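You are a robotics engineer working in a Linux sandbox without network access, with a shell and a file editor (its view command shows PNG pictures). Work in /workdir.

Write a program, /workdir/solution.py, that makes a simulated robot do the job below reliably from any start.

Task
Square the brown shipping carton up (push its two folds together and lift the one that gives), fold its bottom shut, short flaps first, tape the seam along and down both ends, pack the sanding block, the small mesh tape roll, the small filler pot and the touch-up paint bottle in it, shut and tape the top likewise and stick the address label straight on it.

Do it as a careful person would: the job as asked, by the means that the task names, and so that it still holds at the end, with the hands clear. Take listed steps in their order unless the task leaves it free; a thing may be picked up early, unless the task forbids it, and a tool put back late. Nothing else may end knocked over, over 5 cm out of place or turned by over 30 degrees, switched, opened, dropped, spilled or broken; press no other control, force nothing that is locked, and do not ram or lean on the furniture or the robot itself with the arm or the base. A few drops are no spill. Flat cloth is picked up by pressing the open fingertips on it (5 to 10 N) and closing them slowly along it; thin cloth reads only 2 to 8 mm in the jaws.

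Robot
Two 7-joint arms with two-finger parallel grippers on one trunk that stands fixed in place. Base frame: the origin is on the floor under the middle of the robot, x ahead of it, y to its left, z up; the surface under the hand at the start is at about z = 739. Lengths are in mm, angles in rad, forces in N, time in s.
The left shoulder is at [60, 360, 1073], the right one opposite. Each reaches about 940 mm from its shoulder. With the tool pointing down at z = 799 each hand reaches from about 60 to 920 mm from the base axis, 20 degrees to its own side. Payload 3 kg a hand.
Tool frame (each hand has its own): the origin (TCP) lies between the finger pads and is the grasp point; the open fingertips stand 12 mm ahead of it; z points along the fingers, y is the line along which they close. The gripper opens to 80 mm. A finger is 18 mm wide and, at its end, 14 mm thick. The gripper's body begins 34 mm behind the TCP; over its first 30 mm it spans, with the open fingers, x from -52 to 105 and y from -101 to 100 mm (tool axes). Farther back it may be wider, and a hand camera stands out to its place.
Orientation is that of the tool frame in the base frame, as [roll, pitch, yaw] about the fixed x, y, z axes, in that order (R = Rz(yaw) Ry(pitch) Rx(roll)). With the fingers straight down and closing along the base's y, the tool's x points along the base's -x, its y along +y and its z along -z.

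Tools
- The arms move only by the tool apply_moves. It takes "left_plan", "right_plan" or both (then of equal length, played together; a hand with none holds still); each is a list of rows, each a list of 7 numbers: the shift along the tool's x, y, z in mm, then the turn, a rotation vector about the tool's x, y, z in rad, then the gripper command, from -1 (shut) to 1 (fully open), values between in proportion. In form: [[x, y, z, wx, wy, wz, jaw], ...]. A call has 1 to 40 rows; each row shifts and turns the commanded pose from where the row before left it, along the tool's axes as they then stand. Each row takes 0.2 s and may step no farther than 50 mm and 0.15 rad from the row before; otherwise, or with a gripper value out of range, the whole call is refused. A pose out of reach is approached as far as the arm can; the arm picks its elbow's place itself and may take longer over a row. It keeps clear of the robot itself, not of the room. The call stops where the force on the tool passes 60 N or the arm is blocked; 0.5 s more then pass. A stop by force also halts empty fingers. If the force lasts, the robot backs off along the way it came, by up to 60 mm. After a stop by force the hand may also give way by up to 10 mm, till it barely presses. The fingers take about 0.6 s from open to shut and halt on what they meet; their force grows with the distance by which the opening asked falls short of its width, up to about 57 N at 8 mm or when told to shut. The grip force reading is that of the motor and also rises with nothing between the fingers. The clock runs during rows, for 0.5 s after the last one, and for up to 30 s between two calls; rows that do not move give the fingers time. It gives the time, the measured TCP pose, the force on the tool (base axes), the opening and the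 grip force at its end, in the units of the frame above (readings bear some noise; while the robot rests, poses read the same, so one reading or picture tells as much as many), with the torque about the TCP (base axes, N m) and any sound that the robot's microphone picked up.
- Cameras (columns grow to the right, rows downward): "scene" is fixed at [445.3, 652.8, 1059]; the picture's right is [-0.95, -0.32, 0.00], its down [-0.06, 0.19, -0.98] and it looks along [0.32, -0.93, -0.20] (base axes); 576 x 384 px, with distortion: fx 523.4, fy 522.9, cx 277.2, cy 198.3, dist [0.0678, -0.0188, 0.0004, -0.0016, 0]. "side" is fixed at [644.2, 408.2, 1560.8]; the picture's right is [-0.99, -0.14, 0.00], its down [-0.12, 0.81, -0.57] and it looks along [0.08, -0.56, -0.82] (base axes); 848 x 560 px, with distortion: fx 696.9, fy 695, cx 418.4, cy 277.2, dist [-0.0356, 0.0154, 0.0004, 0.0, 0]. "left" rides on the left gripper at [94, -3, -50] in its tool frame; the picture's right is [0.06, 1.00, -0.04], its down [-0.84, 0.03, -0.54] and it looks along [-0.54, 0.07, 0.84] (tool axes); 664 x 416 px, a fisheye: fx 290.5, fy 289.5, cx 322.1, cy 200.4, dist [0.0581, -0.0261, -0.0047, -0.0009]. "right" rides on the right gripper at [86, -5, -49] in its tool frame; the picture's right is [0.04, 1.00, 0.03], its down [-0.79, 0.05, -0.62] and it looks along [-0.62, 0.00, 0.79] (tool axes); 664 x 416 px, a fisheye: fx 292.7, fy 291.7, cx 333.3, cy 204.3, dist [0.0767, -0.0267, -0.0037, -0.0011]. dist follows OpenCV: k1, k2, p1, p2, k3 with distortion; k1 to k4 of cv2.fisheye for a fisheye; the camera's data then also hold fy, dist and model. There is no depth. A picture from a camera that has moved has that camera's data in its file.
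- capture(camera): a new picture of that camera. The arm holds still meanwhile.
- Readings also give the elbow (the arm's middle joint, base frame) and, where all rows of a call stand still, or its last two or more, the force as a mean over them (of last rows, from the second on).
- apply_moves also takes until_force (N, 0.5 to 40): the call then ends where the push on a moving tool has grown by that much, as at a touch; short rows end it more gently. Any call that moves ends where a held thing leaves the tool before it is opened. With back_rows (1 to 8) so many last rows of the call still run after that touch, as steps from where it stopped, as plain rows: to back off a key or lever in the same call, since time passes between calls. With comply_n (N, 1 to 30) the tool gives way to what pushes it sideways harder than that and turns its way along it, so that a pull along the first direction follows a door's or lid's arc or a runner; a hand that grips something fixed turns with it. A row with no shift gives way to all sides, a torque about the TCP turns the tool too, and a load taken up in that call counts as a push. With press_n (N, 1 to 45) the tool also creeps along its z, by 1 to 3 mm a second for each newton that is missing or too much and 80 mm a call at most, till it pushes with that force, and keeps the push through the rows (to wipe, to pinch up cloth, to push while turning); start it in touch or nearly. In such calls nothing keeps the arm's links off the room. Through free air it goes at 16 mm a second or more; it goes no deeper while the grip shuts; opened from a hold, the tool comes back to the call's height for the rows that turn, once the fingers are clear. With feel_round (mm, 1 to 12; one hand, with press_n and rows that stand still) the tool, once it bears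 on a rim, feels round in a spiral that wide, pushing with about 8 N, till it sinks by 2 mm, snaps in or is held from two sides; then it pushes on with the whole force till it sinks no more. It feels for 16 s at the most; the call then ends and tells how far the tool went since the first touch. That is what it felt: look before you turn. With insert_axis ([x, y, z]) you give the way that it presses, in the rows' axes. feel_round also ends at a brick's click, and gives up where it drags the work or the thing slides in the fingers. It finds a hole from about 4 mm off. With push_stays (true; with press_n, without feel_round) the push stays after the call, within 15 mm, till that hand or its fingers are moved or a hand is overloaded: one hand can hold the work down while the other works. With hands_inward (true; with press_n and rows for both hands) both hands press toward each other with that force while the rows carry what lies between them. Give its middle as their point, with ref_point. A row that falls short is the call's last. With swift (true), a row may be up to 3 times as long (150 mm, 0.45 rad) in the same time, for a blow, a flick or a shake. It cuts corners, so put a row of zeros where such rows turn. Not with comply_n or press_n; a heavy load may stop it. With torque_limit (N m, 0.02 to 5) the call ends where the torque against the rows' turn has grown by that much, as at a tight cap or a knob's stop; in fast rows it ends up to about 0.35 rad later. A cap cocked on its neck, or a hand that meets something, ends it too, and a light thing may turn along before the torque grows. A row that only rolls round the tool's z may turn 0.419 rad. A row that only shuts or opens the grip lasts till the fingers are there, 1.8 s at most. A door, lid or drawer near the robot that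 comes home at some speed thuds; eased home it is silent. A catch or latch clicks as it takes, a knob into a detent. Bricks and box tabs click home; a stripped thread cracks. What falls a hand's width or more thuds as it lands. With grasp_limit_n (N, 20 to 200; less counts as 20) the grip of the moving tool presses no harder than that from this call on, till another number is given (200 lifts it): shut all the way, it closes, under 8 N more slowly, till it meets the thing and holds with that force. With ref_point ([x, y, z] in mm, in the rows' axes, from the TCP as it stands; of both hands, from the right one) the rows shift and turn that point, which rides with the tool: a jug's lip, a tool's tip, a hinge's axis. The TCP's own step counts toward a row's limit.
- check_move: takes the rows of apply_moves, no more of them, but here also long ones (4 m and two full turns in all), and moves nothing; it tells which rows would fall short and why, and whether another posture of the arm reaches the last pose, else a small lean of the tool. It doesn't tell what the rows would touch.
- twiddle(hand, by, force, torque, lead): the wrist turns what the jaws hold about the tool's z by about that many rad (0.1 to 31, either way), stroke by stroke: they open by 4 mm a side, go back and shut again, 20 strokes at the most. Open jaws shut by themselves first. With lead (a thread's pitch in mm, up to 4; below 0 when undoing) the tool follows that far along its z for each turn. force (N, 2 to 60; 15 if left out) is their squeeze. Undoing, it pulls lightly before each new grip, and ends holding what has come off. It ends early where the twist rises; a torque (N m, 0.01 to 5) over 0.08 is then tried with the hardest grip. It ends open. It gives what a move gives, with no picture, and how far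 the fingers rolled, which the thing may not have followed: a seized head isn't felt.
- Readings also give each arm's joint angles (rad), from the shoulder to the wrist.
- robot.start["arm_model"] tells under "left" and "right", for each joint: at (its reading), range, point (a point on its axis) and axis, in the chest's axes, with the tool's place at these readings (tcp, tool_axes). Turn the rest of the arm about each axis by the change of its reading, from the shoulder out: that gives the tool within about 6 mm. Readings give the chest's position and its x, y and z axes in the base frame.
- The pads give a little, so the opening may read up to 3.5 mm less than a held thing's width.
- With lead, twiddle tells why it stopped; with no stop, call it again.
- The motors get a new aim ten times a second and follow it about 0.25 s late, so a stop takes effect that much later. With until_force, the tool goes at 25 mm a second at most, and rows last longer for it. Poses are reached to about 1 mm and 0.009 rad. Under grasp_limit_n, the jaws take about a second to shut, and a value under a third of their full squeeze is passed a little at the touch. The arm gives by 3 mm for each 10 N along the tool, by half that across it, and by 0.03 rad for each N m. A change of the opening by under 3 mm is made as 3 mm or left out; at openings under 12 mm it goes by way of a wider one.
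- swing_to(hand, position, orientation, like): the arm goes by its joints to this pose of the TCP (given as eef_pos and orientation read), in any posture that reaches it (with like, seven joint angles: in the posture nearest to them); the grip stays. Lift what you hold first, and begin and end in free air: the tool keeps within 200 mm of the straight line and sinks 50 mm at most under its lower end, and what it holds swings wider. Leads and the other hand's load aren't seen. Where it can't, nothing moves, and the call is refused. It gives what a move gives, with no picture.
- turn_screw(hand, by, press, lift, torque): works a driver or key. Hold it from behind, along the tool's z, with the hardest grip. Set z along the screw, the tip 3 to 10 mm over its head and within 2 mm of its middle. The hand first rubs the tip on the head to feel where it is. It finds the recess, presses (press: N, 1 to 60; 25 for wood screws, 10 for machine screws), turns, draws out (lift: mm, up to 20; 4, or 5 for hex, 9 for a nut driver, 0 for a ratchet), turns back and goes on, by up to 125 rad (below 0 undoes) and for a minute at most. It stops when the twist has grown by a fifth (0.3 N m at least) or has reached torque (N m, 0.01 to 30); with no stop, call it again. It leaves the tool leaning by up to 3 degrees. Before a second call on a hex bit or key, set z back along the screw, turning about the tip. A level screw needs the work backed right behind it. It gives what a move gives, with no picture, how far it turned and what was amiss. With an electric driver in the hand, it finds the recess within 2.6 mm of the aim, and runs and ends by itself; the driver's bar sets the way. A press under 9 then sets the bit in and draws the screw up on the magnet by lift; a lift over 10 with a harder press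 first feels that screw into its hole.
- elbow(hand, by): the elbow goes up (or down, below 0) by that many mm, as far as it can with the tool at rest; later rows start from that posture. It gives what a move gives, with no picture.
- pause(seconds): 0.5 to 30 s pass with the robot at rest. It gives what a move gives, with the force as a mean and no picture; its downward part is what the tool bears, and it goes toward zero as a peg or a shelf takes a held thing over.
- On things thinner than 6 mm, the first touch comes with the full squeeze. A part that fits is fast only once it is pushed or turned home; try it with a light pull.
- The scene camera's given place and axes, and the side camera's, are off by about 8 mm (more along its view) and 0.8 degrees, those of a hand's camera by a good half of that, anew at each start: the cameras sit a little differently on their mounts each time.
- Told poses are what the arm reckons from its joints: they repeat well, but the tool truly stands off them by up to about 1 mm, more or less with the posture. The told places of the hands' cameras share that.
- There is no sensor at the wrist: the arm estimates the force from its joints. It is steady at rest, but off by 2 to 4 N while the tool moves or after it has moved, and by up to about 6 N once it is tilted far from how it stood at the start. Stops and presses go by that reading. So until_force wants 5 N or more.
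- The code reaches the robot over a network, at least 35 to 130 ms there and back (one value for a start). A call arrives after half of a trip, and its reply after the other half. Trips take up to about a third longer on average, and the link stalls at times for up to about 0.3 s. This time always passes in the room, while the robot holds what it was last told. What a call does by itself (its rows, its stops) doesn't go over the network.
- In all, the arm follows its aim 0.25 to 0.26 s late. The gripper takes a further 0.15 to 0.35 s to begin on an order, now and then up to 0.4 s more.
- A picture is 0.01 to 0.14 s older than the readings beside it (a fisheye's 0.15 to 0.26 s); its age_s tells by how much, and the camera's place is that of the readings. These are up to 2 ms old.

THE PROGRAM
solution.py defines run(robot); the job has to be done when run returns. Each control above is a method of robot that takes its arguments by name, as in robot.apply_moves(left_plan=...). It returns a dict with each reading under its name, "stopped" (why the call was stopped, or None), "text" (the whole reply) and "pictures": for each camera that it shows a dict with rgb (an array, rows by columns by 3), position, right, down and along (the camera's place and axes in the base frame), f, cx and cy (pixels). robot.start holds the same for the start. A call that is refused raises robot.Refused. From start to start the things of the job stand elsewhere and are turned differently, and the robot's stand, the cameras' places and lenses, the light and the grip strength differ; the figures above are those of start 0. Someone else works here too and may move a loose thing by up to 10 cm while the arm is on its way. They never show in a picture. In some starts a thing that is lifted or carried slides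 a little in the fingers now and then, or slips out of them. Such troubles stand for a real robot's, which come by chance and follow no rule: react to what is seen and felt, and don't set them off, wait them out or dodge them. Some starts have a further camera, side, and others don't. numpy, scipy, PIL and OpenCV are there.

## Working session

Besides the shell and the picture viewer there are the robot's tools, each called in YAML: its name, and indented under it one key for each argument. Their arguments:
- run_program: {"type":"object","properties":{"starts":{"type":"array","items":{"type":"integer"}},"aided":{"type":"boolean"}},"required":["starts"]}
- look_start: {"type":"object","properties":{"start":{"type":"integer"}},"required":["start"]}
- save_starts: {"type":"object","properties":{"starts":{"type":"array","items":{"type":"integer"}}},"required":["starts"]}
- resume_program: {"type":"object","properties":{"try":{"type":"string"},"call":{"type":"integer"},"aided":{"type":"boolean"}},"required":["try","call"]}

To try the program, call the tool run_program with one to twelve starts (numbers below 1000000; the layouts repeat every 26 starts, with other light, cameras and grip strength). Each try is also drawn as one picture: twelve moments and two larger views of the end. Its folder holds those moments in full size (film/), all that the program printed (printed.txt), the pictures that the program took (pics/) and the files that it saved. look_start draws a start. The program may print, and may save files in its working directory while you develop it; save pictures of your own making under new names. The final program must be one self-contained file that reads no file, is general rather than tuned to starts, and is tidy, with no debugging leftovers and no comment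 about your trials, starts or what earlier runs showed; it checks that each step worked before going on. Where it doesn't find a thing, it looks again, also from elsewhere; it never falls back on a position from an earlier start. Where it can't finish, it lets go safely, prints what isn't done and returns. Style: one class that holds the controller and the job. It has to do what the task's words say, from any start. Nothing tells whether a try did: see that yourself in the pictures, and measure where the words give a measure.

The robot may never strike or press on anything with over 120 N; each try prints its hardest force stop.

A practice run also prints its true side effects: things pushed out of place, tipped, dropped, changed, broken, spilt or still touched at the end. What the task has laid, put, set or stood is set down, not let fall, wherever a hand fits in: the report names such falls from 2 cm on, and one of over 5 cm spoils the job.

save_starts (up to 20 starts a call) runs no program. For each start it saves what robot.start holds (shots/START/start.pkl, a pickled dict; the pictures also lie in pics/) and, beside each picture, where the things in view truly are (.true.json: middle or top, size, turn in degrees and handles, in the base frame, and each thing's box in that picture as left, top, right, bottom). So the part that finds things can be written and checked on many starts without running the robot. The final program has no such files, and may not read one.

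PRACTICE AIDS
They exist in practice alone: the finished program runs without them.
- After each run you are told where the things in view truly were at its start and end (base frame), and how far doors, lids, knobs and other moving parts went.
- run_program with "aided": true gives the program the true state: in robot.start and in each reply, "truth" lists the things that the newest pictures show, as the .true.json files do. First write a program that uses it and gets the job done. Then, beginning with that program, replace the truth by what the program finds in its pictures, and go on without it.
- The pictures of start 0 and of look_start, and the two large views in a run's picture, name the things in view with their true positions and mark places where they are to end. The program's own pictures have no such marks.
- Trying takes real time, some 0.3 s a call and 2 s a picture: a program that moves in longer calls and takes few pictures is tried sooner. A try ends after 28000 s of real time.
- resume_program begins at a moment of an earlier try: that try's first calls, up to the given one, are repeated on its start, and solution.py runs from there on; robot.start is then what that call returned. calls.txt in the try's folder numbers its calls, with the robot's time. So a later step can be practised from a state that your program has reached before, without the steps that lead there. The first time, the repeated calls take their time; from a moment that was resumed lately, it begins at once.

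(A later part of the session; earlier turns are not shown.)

run_program:
  starts: [13,14,15,16,17,18]

```text
start 13: the program ran to its end; ended at 957 s after 893 calls; force stops 0; side effects: none; picture: runs/076_start13/film.png
truly, at the start (base frame, mm): brown shipping carton middle [703.0, -83.0, 740.0], turned -79.0 degrees; sanding block middle [781.0, 278.0, 758.0], turned 83.0 degrees; brown shipping carton inside top [659.0, -91.0, 827.0], turned -79.0 degrees; small mesh tape roll middle [796.0, 168.0, 767.0], turned -168.0 degrees; small filler pot middle [611.0, 196.0, 769.0], turned -165.0 degrees; touch-up paint bottle middle [645.0, 255.0, 774.0], turned 85.0 degrees; address label middle [934.0, -241.0, 814.0], turned -89.0 degrees; brown shipping carton back bottom flap middle [643.0, -268.0, 750.0], turned to 0.0 degrees (shut 90.0, open 0.0); brown shipping carton right bottom flap middle [654.0, -301.0, 743.0], turned to -0.0 degrees (shut 90.0, open 0.0); brown shipping carton back wall middle [736.0, -250.0, 750.0], turned to 178.0 degrees (shut 90.0, open 0.0); brown shipping carton front bottom flap middle [611.0, -101.0, 740.0], turned to 0.0 degrees (shut 90.0, open 0.0); brown shipping carton left bottom flap middle [608.0, -66.0, 747.0], turned to 0.0 degrees (shut 90.0, open 0.0); brown shipping carton left wall middle [696.0, -48.0, 747.0], turned to 2.0 degrees (shut 90.0, open 0.0); brown shipping carton back top flap middle [828.0, -232.0, 750.0], turned to 0.0 degrees (shut 90.0, open 0.0); red tape gun middle [767.0, -425.0, 767.0], turned -16.0 degrees; brown shipping carton front top flap middle [795.0, -65.0, 740.0], turned to 0.0 degrees (shut 90.0, open 0.0)
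truly, at the end (base frame, mm): brown shipping carton middle [641.0, 9.0, 791.0], turned -12.0 degrees; sanding block middle [630.0, -38.0, 809.0], turned 168.0 degrees; brown shipping carton inside top [623.0, -76.0, 746.0], turned -12.0 degrees; small mesh tape roll middle [566.0, -93.0, 768.0], turned 150.0 degrees; small filler pot middle [633.0, -41.0, 767.0], turned -26.0 degrees; touch-up paint bottle middle [643.0, -111.0, 774.0], turned 66.0 degrees; address label middle [618.0, -118.0, 843.0], turned -103.0 degrees; label feeder middle [987.0, -240.0, 776.0], turned -85.0 degrees; red tape gun middle [765.0, -423.0, 767.0], turned -15.0 degrees; brown shipping carton front top flap middle [632.0, -33.0, 841.0], turned to 90.1 degrees (shut 90.0, open 0.0); brown shipping carton left top flap middle [549.0, -58.0, 838.0], turned to 90.0 degrees (shut 90.0, open 0.0); brown shipping carton left wall middle [507.0, -50.0, 791.0], turned to 87.7 degrees (shut 90.0, open 0.0); touch-up goods board middle [717.0, 222.0, 744.0], turned 90.0 degrees; brown shipping carton right top flap middle [702.0, -95.0, 838.0], turned to 90.0 degrees (shut 90.0, open 0.0); brown shipping carton right wall middle [745.0, -103.0, 791.0], turned to 87.7 degrees (shut 90.0, open 0.0); brown shipping carton back top flap middle [620.0, -120.0, 841.0], turned to 90.3 degrees (shut 90.0, open 0.0)
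truly, parts that move: brown shipping carton back bottom flap turns from 90 (shut) to 0 (open) degrees: 0 at the start, 0 to 90.3 on the way, 90 at the end; brown shipping carton right bottom flap turns from 90 (shut) to 0 (open) degrees: -0 at the start, -0 to 92.5 on the way, 89.7 at the end; brown shipping carton back wall turns from 90 (shut) to 0 (open) degrees: 178 at the start, 89.2 to 178 on the way, 92.3 at the end; brown shipping carton front bottom flap turns from 90 (shut) to 0 (open) degrees: 0 at the start, -3.9 to 90.3 on the way, 90 at the end; brown shipping carton left bottom flap turns from 90 (shut) to 0 (open) degrees: 0 at the start, 0 to 95.1 on the way, 89.7 at the end; brown shipping carton left wall turns from 90 (shut) to 0 (open) degrees: 2 at the start, 2 to 90.8 on the way, 87.7 at the end; brown shipping carton back top flap turns from 90 (shut) to 0 (open) degrees: 0 at the start, -0.3 to 90.3 on the way, 90.3 at the end; brown shipping carton front top flap turns from 90 (shut) to 0 (open) degrees: 0 at the start, -0.6 to 90.3 on the way, 90.1 at the end
Trying again: a pose is out of reach.
Trying again: the label is not where it was.
Trying again: the label is not where it was.
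Trying again: a pose is out of reach.
While letting go: a pose is out of reach.
Stopped: the label is not where it was. Not done: sticking the label on

start 14: the program ran to its end; ended at 746 s after 622 calls; force stops 0; side effects: none; picture: runs/076_start14/film.png
truly, at the start (base frame, mm): brown shipping carton middle [657.0, -124.0, 736.0], turned -101.0 degrees; sanding block middle [775.0, 234.0, 753.0], turned -93.0 degrees; brown shipping carton inside top [613.0, -116.0, 823.0], turned -101.0 degrees; small mesh tape roll middle [643.0, 142.0, 764.0], turned -66.0 degrees; small filler pot middle [802.0, 132.0, 765.0], turned 49.0 degrees; touch-up paint bottle middle [632.0, 212.0, 772.0], turned 169.0 degrees; address label middle [891.0, -381.0, 810.0], turned -97.0 degrees; touch-up goods board middle [737.0, 181.0, 741.0], turned 96.0 degrees; brown shipping carton back bottom flap middle [533.0, -273.0, 746.0], turned to 0.0 degrees (shut 90.0, open 0.0); brown shipping carton right bottom flap middle [530.0, -308.0, 739.0], turned to -0.0 degrees (shut 90.0, open 0.0); brown shipping carton left bottom flap middle [575.0, -73.0, 743.0], turned to 0.0 degrees (shut 90.0, open 0.0); brown shipping carton back wall middle [625.0, -291.0, 746.0], turned to 178.0 degrees (shut 90.0, open 0.0); brown shipping carton left wall middle [664.0, -89.0, 743.0], turned to 2.0 degrees (shut 90.0, open 0.0); brown shipping carton front bottom flap middle [565.0, -106.0, 736.0], turned to 0.0 degrees (shut 90.0, open 0.0); brown shipping carton left top flap middle [752.0, -106.0, 743.0], turned to 0.0 degrees (shut 90.0, open 0.0); orange crew t-shirt middle [802.0, 479.0, 778.0], its own corners (two of the hem, then the upper outer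 ends) [[708.0, 477.0, 738.0], [814.0, 498.0, 736.0], [714.0, 355.0, 746.0], [737.0, 543.0, 736.0]], the middle of its top edge [910.0, 441.0, 739.0], 12% lying open
truly, at the end (base frame, mm): brown shipping carton middle [660.0, -34.0, 787.0], turned -12.0 degrees; sanding block middle [650.0, -85.0, 805.0], turned -12.0 degrees; brown shipping carton inside top [642.0, -118.0, 742.0], turned -12.0 degrees; small mesh tape roll middle [580.0, -140.0, 764.0], turned -108.0 degrees; small filler pot middle [652.0, -83.0, 762.0], turned -171.0 degrees; touch-up paint bottle middle [663.0, -155.0, 772.0], turned 131.0 degrees; address label middle [637.0, -159.0, 839.0], turned -102.0 degrees; brown shipping carton back top flap middle [639.0, -162.0, 837.0], turned to 90.2 degrees (shut 90.0, open 0.0); brown shipping carton left top flap middle [568.0, -102.0, 834.0], turned to 90.0 degrees (shut 90.0, open 0.0); brown shipping carton front top flap middle [651.0, -76.0, 837.0], turned to 90.2 degrees (shut 90.0, open 0.0); brown shipping carton back wall middle [630.0, -205.0, 787.0], turned to 91.8 degrees (shut 90.0, open 0.0); brown shipping carton left wall middle [526.0, -94.0, 787.0], turned to 88.2 degrees (shut 90.0, open 0.0); brown shipping carton left bottom flap middle [568.0, -102.0, 740.0], turned to 89.7 degrees (shut 90.0, open 0.0); brown shipping carton back bottom flap middle [639.0, -162.0, 736.0], turned to 90.0 degrees (shut 90.0, open 0.0); brown shipping carton front bottom flap middle [651.0, -76.0, 736.0], turned to 90.0 degrees (shut 90.0, open 0.0); touch-up goods board middle [737.0, 181.0, 741.0], turned 96.0 degrees
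truly, parts that move: brown shipping carton back bottom flap turns from 90 (shut) to 0 (open) degrees: 0 at the start, -0.2 to 90.3 on the way, 90 at the end; brown shipping carton right bottom flap turns from 90 (shut) to 0 (open) degrees: -0 at the start, -0 to 91.8 on the way, 89.7 at the end; brown shipping carton left bottom flap turns from 90 (shut) to 0 (open) degrees: 0 at the start, 0 to 98.6 on the way, 89.7 at the end; brown shipping carton back wall turns from 90 (shut) to 0 (open) degrees: 178 at the start, 89.3 to 178 on the way, 91.8 at the end; brown shipping carton left wall turns from 90 (shut) to 0 (open) degrees: 2 at the start, 2 to 90.7 on the way, 88.2 at the end; brown shipping carton front bottom flap turns from 90 (shut) to 0 (open) degrees: 0 at the start, -3.6 to 90.3 on the way, 90 at the end; brown shipping carton left top flap turns from 90 (shut) to 0 (open) degrees: 0 at the start, 0 to 90.9 on the way, 90 at the end; brown shipping carton back top flap turns from 90 (shut) to 0 (open) degrees: 0 at the start, 0 to 90.3 on the way, 90.2 at the end
Trying again: stopped in row 4 (left hand): the held thing left the tool; the commanded pose is now the measured one.
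Trying again: stopped in row 4 (left hand): the held thing left the tool; the commanded pose is now the measured one.
Trying again: the block is not where it was.
The label sits 4 mm from the middle of the flap, turned by 0.0 degrees.
The carton is packed, taped and labelled.

start 15: the program ran to its end; ended at 717 s after 629 calls; force stops 0; side effects: none; picture: runs/076_start15/film.png
truly, at the start (base frame, mm): brown shipping carton middle [713.0, -132.0, 734.0], turned -88.0 degrees; sanding block middle [763.0, 139.0, 752.0], turned -161.0 degrees; brown shipping carton inside top [668.0, -133.0, 820.0], turned -88.0 degrees; small mesh tape roll middle [662.0, 103.0, 761.0], turned -168.0 degrees; small filler pot middle [672.0, 234.0, 763.0], turned -132.0 degrees; touch-up paint bottle middle [737.0, 251.0, 769.0], turned -47.0 degrees; address label middle [948.0, -317.0, 807.0], turned -85.0 degrees; touch-up goods board middle [710.0, 172.0, 738.0], turned 3.0 degrees; brown shipping carton back bottom flap middle [624.0, -304.0, 744.0], turned to 0.0 degrees (shut 90.0, open 0.0); brown shipping carton right bottom flap middle [629.0, -339.0, 737.0], turned to -0.0 degrees (shut 90.0, open 0.0); brown shipping carton back wall middle [718.0, -301.0, 744.0], turned to 178.0 degrees (shut 90.0, open 0.0); brown shipping carton front bottom flap middle [619.0, -135.0, 734.0], turned to 0.0 degrees (shut 90.0, open 0.0); brown shipping carton left bottom flap middle [622.0, -99.0, 741.0], turned to 0.0 degrees (shut 90.0, open 0.0); brown shipping carton right wall middle [719.0, -337.0, 737.0], turned to 2.0 degrees (shut 90.0, open 0.0); brown shipping carton left wall middle [712.0, -97.0, 741.0], turned to 2.0 degrees (shut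 90.0, open 0.0); brown shipping carton back top flap middle [812.0, -299.0, 744.0], turned to 0.0 degrees (shut 90.0, open 0.0)
truly, at the end (base frame, mm): brown shipping carton middle [662.0, -33.0, 784.0], turned -11.0 degrees; sanding block middle [653.0, -87.0, 805.0], turned -10.0 degrees; brown shipping carton inside top [646.0, -118.0, 740.0], turned -11.0 degrees; small mesh tape roll middle [583.0, -143.0, 762.0], turned 155.0 degrees; small filler pot middle [655.0, -84.0, 760.0], turned 7.0 degrees; touch-up paint bottle middle [668.0, -156.0, 769.0], turned -126.0 degrees; address label middle [644.0, -160.0, 837.0], turned -101.0 degrees; brown shipping carton back top flap middle [644.0, -162.0, 835.0], turned to 90.2 degrees (shut 90.0, open 0.0); brown shipping carton left top flap middle [572.0, -102.0, 831.0], turned to 90.0 degrees (shut 90.0, open 0.0); brown shipping carton front top flap middle [654.0, -75.0, 835.0], turned to 90.2 degrees (shut 90.0, open 0.0); brown shipping carton back wall middle [636.0, -204.0, 784.0], turned to 92.3 degrees (shut 90.0, open 0.0); brown shipping carton left wall middle [529.0, -96.0, 784.0], turned to 87.7 degrees (shut 90.0, open 0.0); brown shipping carton left bottom flap middle [572.0, -102.0, 737.0], turned to 89.7 degrees (shut 90.0, open 0.0); brown shipping carton back bottom flap middle [644.0, -162.0, 734.0], turned to 90.0 degrees (shut 90.0, open 0.0); brown shipping carton front bottom flap middle [654.0, -75.0, 734.0], turned to 90.0 degrees (shut 90.0, open 0.0); touch-up goods board middle [710.0, 172.0, 738.0], turned 3.0 degrees
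truly, parts that move: brown shipping carton back bottom flap turns from 90 (shut) to 0 (open) degrees: 0 at the start, 0 to 90.3 on the way, 90 at the end; brown shipping carton right bottom flap turns from 90 (shut) to 0 (open) degrees: -0 at the start, -0 to 91.9 on the way, 89.7 at the end; brown shipping carton back wall turns from 90 (shut) to 0 (open) degrees: 178 at the start, 88.8 to 178 on the way, 92.3 at the end; brown shipping carton front bottom flap turns from 90 (shut) to 0 (open) degrees: 0 at the start, -4.1 to 90.3 on the way, 90 at the end; brown shipping carton left bottom flap turns from 90 (shut) to 0 (open) degrees: 0 at the start, 0 to 94.8 on the way, 89.7 at the end; brown shipping carton right wall turns from 90 (shut) to 0 (open) degrees: 2 at the start, 2 to 91.3 on the way, 87.7 at the end; brown shipping carton left wall turns from 90 (shut) to 0 (open) degrees: 2 at the start, 2 to 91.3 on the way, 87.7 at the end; brown shipping carton back top flap turns from 90 (shut) to 0 (open) degrees: 0 at the start, -0.2 to 90.3 on the way, 90.2 at the end
The label sits 4 mm from the middle of the flap, turned by 0.3 degrees.
The carton is packed, taped and labelled.

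start 16: the program ran to its end; ended at 923 s after 779 calls; force stops 0; side effects: owner label on the floor; owner paint on the floor; owner tape on the floor; picture: runs/076_start16/film.png
truly, at the start (base frame, mm): brown shipping carton middle [743.0, 10.0, 742.0], turned -110.0 degrees; sanding block middle [780.0, 343.0, 758.0], turned -92.0 degrees; brown shipping carton inside top [701.0, 25.0, 828.0], turned -110.0 degrees; small mesh tape roll middle [607.0, 277.0, 770.0], turned 98.0 degrees; small filler pot middle [737.0, 245.0, 770.0], turned 93.0 degrees; touch-up paint bottle middle [637.0, 363.0, 777.0], turned -168.0 degrees; address label middle [893.0, -174.0, 815.0], turned -81.0 degrees; brown shipping carton back wall middle [686.0, -150.0, 751.0], turned to 178.0 degrees (shut 90.0, open 0.0); brown shipping carton back bottom flap middle [597.0, -118.0, 751.0], turned to 0.0 degrees (shut 90.0, open 0.0); brown shipping carton right wall middle [674.0, -183.0, 745.0], turned to 2.0 degrees (shut 90.0, open 0.0); brown shipping carton right bottom flap middle [589.0, -153.0, 745.0], turned to -0.0 degrees (shut 90.0, open 0.0); brown shipping carton back top flap middle [774.0, -182.0, 751.0], turned to 0.0 degrees (shut 90.0, open 0.0); brown shipping carton right top flap middle [759.0, -213.0, 745.0], turned to -0.0 degrees (shut 90.0, open 0.0); touch-up goods board middle [703.0, 314.0, 745.0], turned 82.0 degrees; red tape gun middle [731.0, -381.0, 769.0], turned -8.0 degrees; brown shipping carton front bottom flap middle [655.0, 42.0, 742.0], turned to 0.0 degrees (shut 90.0, open 0.0)
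truly, at the end (base frame, mm): brown shipping carton middle [353.0, 122.0, 52.0], turned -169.0 degrees; sanding block middle [284.0, 59.0, 20.0], turned -170.0 degrees; brown shipping carton inside top [369.0, 38.0, 98.0], turned -169.0 degrees; small mesh tape roll middle [408.0, -5.0, 36.0], turned 142.0 degrees; small filler pot middle [349.0, 92.0, 29.0], turned -82.0 degrees; touch-up paint bottle middle [355.0, 10.0, 37.0], turned -162.0 degrees; address label middle [374.0, -7.0, 1.0], turned -79.0 degrees; red tape gun middle [727.0, -379.0, 769.0], turned -7.0 degrees; label feeder middle [625.0, -50.0, 777.0], turned -101.0 degrees; touch-up goods board middle [703.0, 314.0, 745.0], turned 82.0 degrees
truly, parts that move: brown shipping carton back wall turns from 90 (shut) to 0 (open) degrees: 178 at the start, 89.4 to 178 on the way, 91.8 at the end; brown shipping carton back bottom flap turns from 90 (shut) to 0 (open) degrees: 0 at the start, -0.2 to 90.3 on the way, 90 at the end; brown shipping carton right wall turns from 90 (shut) to 0 (open) degrees: 2 at the start, 2 to 90.6 on the way, 88.2 at the end; brown shipping carton right bottom flap turns from 90 (shut) to 0 (open) degrees: -0 at the start, -0 to 92.4 on the way, 89.7 at the end; brown shipping carton back top flap turns from 90 (shut) to 0 (open) degrees: 0 at the start, -0.1 to 90.3 on the way, 90.3 at the end; brown shipping carton right top flap turns from 90 (shut) to 0 (open) degrees: -0 at the start, -0 to 90.2 on the way, 90 at the end; brown shipping carton front bottom flap turns from 90 (shut) to 0 (open) degrees: 0 at the start, -4.1 to 90.3 on the way, 90 at the end; brown shipping carton left bottom flap turns from 90 (shut) to 0 (open) degrees: 0 at the start, 0 to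 96.2 on the way, 89.7 at the end
Trying again: a pose is out of reach.
Trying again: the label is not where it was.
Trying again: the label is not where it was.
Trying again: stopped in row 11 (right hand): the held thing left the tool; the commanded pose is now the measured one.
While letting go: a pose is out of reach.
Stopped: the carton doesn't show as it should stand. Not done: sticking the label on

start 17: the program ran to its end; ended at 743 s after 566 calls; force stops 0; side effects: none; picture: runs/076_start17/film.png
truly, at the start (base frame, mm): brown shipping carton middle [711.0, -6.0, 737.0], turned -103.0 degrees; sanding block middle [757.0, 222.0, 753.0], turned 111.0 degrees; brown shipping carton inside top [667.0, 3.0, 823.0], turned -103.0 degrees; small mesh tape roll middle [735.0, 311.0, 766.0], turned 48.0 degrees; small filler pot middle [864.0, 313.0, 766.0], turned -50.0 degrees; touch-up paint bottle middle [889.0, 202.0, 774.0], turned 58.0 degrees; address label middle [947.0, -207.0, 810.0], turned -76.0 degrees; brown shipping carton back wall middle [673.0, -172.0, 746.0], turned to 178.0 degrees (shut 90.0, open 0.0); brown shipping carton right bottom flap middle [578.0, -187.0, 740.0], turned to -0.0 degrees (shut 90.0, open 0.0); brown shipping carton back bottom flap middle [582.0, -152.0, 746.0], turned to 0.0 degrees (shut 90.0, open 0.0); brown shipping carton back top flap middle [765.0, -193.0, 746.0], turned to 0.0 degrees (shut 90.0, open 0.0); red tape gun middle [769.0, -395.0, 764.0], turned -12.0 degrees; brown shipping carton front bottom flap middle [619.0, 14.0, 737.0], turned to 0.0 degrees (shut 90.0, open 0.0); brown shipping carton front top flap middle [802.0, -27.0, 737.0], turned to 0.0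 degrees (shut 90.0, open 0.0); brown shipping carton left wall middle [718.0, 28.0, 744.0], turned to 2.0 degrees (shut 90.0, open 0.0); touch-up goods board middle [801.0, 268.0, 741.0], turned -97.0 degrees
truly, at the end (base frame, mm): brown shipping carton middle [660.0, -12.0, 787.0], turned -12.0 degrees; sanding block middle [647.0, -60.0, 807.0], turned 169.0 degrees; brown shipping carton inside top [641.0, -97.0, 743.0], turned -12.0 degrees; small mesh tape roll middle [586.0, -116.0, 768.0], turned 4.0 degrees; small filler pot middle [651.0, -64.0, 764.0], turned 83.0 degrees; touch-up paint bottle middle [661.0, -129.0, 774.0], turned -21.0 degrees; address label middle [635.0, -140.0, 840.0], turned -103.0 degrees; brown shipping carton back top flap middle [638.0, -141.0, 838.0], turned to 90.2 degrees (shut 90.0, open 0.0); brown shipping carton left top flap middle [568.0, -79.0, 834.0], turned to 90.0 degrees (shut 90.0, open 0.0); brown shipping carton front top flap middle [650.0, -54.0, 838.0], turned to 90.2 degrees (shut 90.0, open 0.0); brown shipping carton back wall middle [629.0, -183.0, 787.0], turned to 92.3 degrees (shut 90.0, open 0.0); brown shipping carton left wall middle [525.0, -71.0, 787.0], turned to 87.7 degrees (shut 90.0, open 0.0); brown shipping carton left bottom flap middle [568.0, -79.0, 740.0], turned to 89.7 degrees (shut 90.0, open 0.0); brown shipping carton back bottom flap middle [638.0, -141.0, 737.0], turned to 90.0 degrees (shut 90.0, open 0.0); brown shipping carton front bottom flap middle [650.0, -54.0, 737.0], turned to 90.0 degrees (shut 90.0, open 0.0); brown shipping carton right bottom flap middle [721.0, -116.0, 740.0], turned to 89.7 degrees (shut 90.0, open 0.0)
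truly, parts that move: brown shipping carton back wall turns from 90 (shut) to 0 (open) degrees: 178 at the start, 90.4 to 178 on the way, 92.3 at the end; brown shipping carton right bottom flap turns from 90 (shut) to 0 (open) degrees: -0 at the start, -0 to 92 on the way, 89.7 at the end; brown shipping carton back bottom flap turns from 90 (shut) to 0 (open) degrees: 0 at the start, 0 to 90.3 on the way, 90 at the end; brown shipping carton back top flap turns from 90 (shut) to 0 (open) degrees: 0 at the start, -0.2 to 90.3 on the way, 90.2 at the end; brown shipping carton front bottom flap turns from 90 (shut) to 0 (open) degrees: 0 at the start, -4.2 to 90.3 on the way, 90 at the end; brown shipping carton front top flap turns from 90 (shut) to 0 (open) degrees: 0 at the start, -0.2 to 90.3 on the way, 90.2 at the end; brown shipping carton left wall turns from 90 (shut) to 0 (open) degrees: 2 at the start, 2 to 89.6 on the way, 87.7 at the end; brown shipping carton left bottom flap turns from 90 (shut) to 0 (open) degrees: 0 at the start, 0 to 95.5 on the way, 89.7 at the end
The label sits 5 mm from the middle of the flap, turned by 0.8 degrees.
The carton is packed, taped and labelled.

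start 18: the program ran to its end; ended at 724 s after 586 calls; force stops 0; side effects: none; picture: runs/076_start18/film.png
truly, at the start (base frame, mm): brown shipping carton middle [695.0, -146.0, 738.0], turned -82.0 degrees; sanding block middle [761.0, 109.0, 754.0], turned -46.0 degrees; brown shipping carton inside top [650.0, -152.0, 825.0], turned -82.0 degrees; small mesh tape roll middle [702.0, 160.0, 766.0], turned 169.0 degrees; small filler pot middle [829.0, 246.0, 770.0], turned -177.0 degrees; touch-up paint bottle middle [865.0, 162.0, 773.0], turned -130.0 degrees; address label middle [911.0, -314.0, 812.0], turned -101.0 degrees; brown shipping carton back bottom flap middle [624.0, -327.0, 748.0], turned to 0.0 degrees (shut 90.0, open 0.0); touch-up goods board middle [773.0, 156.0, 742.0], turned -53.0 degrees; brown shipping carton back wall middle [717.0, -314.0, 748.0], turned to 178.0 degrees (shut 90.0, open 0.0); brown shipping carton right bottom flap middle [633.0, -361.0, 741.0], turned to -0.0 degrees (shut 90.0, open 0.0); brown shipping carton front bottom flap middle [602.0, -158.0, 738.0], turned to 0.0 degrees (shut 90.0, open 0.0); brown shipping carton left bottom flap middle [601.0, -123.0, 745.0], turned to 0.0 degrees (shut 90.0, open 0.0); brown shipping carton right wall middle [722.0, -349.0, 741.0], turned to 2.0 degrees (shut 90.0, open 0.0); brown shipping carton left wall middle [690.0, -111.0, 745.0], turned to 2.0 degrees (shut 90.0, open 0.0); brown shipping carton back top flap middle [810.0, -301.0, 748.0], turned to 0.0 degrees (shut 90.0, open 0.0)
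truly, at the end (base frame, mm): brown shipping carton middle [663.0, -31.0, 789.0], turned -11.0 degrees; sanding block middle [654.0, -80.0, 807.0], turned 169.0 degrees; brown shipping carton inside top [646.0, -116.0, 744.0], turned -11.0 degrees; small mesh tape roll middle [585.0, -135.0, 767.0], turned 124.0 degrees; small filler pot middle [654.0, -81.0, 767.0], turned -38.0 degrees; touch-up paint bottle middle [666.0, -152.0, 773.0], turned 159.0 degrees; address label middle [640.0, -159.0, 841.0], turned -102.0 degrees; brown shipping carton back top flap middle [640.0, -159.0, 839.0], turned to 90.2 degrees (shut 90.0, open 0.0); brown shipping carton left top flap middle [570.0, -100.0, 836.0], turned to 90.0 degrees (shut 90.0, open 0.0); brown shipping carton front top flap middle [655.0, -73.0, 839.0], turned to 90.2 degrees (shut 90.0, open 0.0); brown shipping carton right top flap middle [725.0, -132.0, 836.0], turned to 90.0 degrees (shut 90.0, open 0.0); brown shipping carton back wall middle [632.0, -202.0, 789.0], turned to 91.0 degrees (shut 90.0, open 0.0); brown shipping carton left wall middle [528.0, -93.0, 789.0], turned to 89.0 degrees (shut 90.0, open 0.0); brown shipping carton left bottom flap middle [570.0, -100.0, 742.0], turned to 89.7 degrees (shut 90.0, open 0.0); brown shipping carton back bottom flap middle [640.0, -160.0, 738.0], turned to 90.0 degrees (shut 90.0, open 0.0); brown shipping carton right wall middle [767.0, -140.0, 789.0], turned to 89.0 degrees (shut 90.0, open 0.0)
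truly, parts that move: brown shipping carton back bottom flap turns from 90 (shut) to 0 (open) degrees: 0 at the start, -0.2 to 90.3 on the way, 90 at the end; brown shipping carton back wall turns from 90 (shut) to 0 (open) degrees: 178 at the start, 88.9 to 178 on the way, 91 at the end; brown shipping carton right bottom flap turns from 90 (shut) to 0 (open) degrees: -0 at the start, -0 to 93 on the way, 89.7 at the end; brown shipping carton front bottom flap turns from 90 (shut) to 0 (open) degrees: 0 at the start, -4 to 90.3 on the way, 90 at the end; brown shipping carton left bottom flap turns from 90 (shut) to 0 (open) degrees: 0 at the start, 0 to 96.9 on the way, 89.7 at the end; brown shipping carton right wall turns from 90 (shut) to 0 (open) degrees: 2 at the start, 2 to 91.1 on the way, 89 at the end; brown shipping carton left wall turns from 90 (shut) to 0 (open) degrees: 2 at the start, 2 to 91.1 on the way, 89 at the end; brown shipping carton back top flap turns from 90 (shut) to 0 (open) degrees: 0 at the start, 0 to 90.3 on the way, 90.2 at the end
Trying again: the tape gun has moved in the fingers.
The label sits 3 mm from the middle of the flap, turned by 0.3 degrees.
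The carton is packed, taped and labelled.
```

```bash
cd /workdir && ls runs | tail -12 && wc -l dev/job.py && cmp dev/job.py solution.py
```

```text
073_start57
073_start59
073_start61
073_start62
074_start59
075_start59
076_start13
076_start14
076_start15
076_start16
076_start17
076_start18
1072 dev/job.py
```

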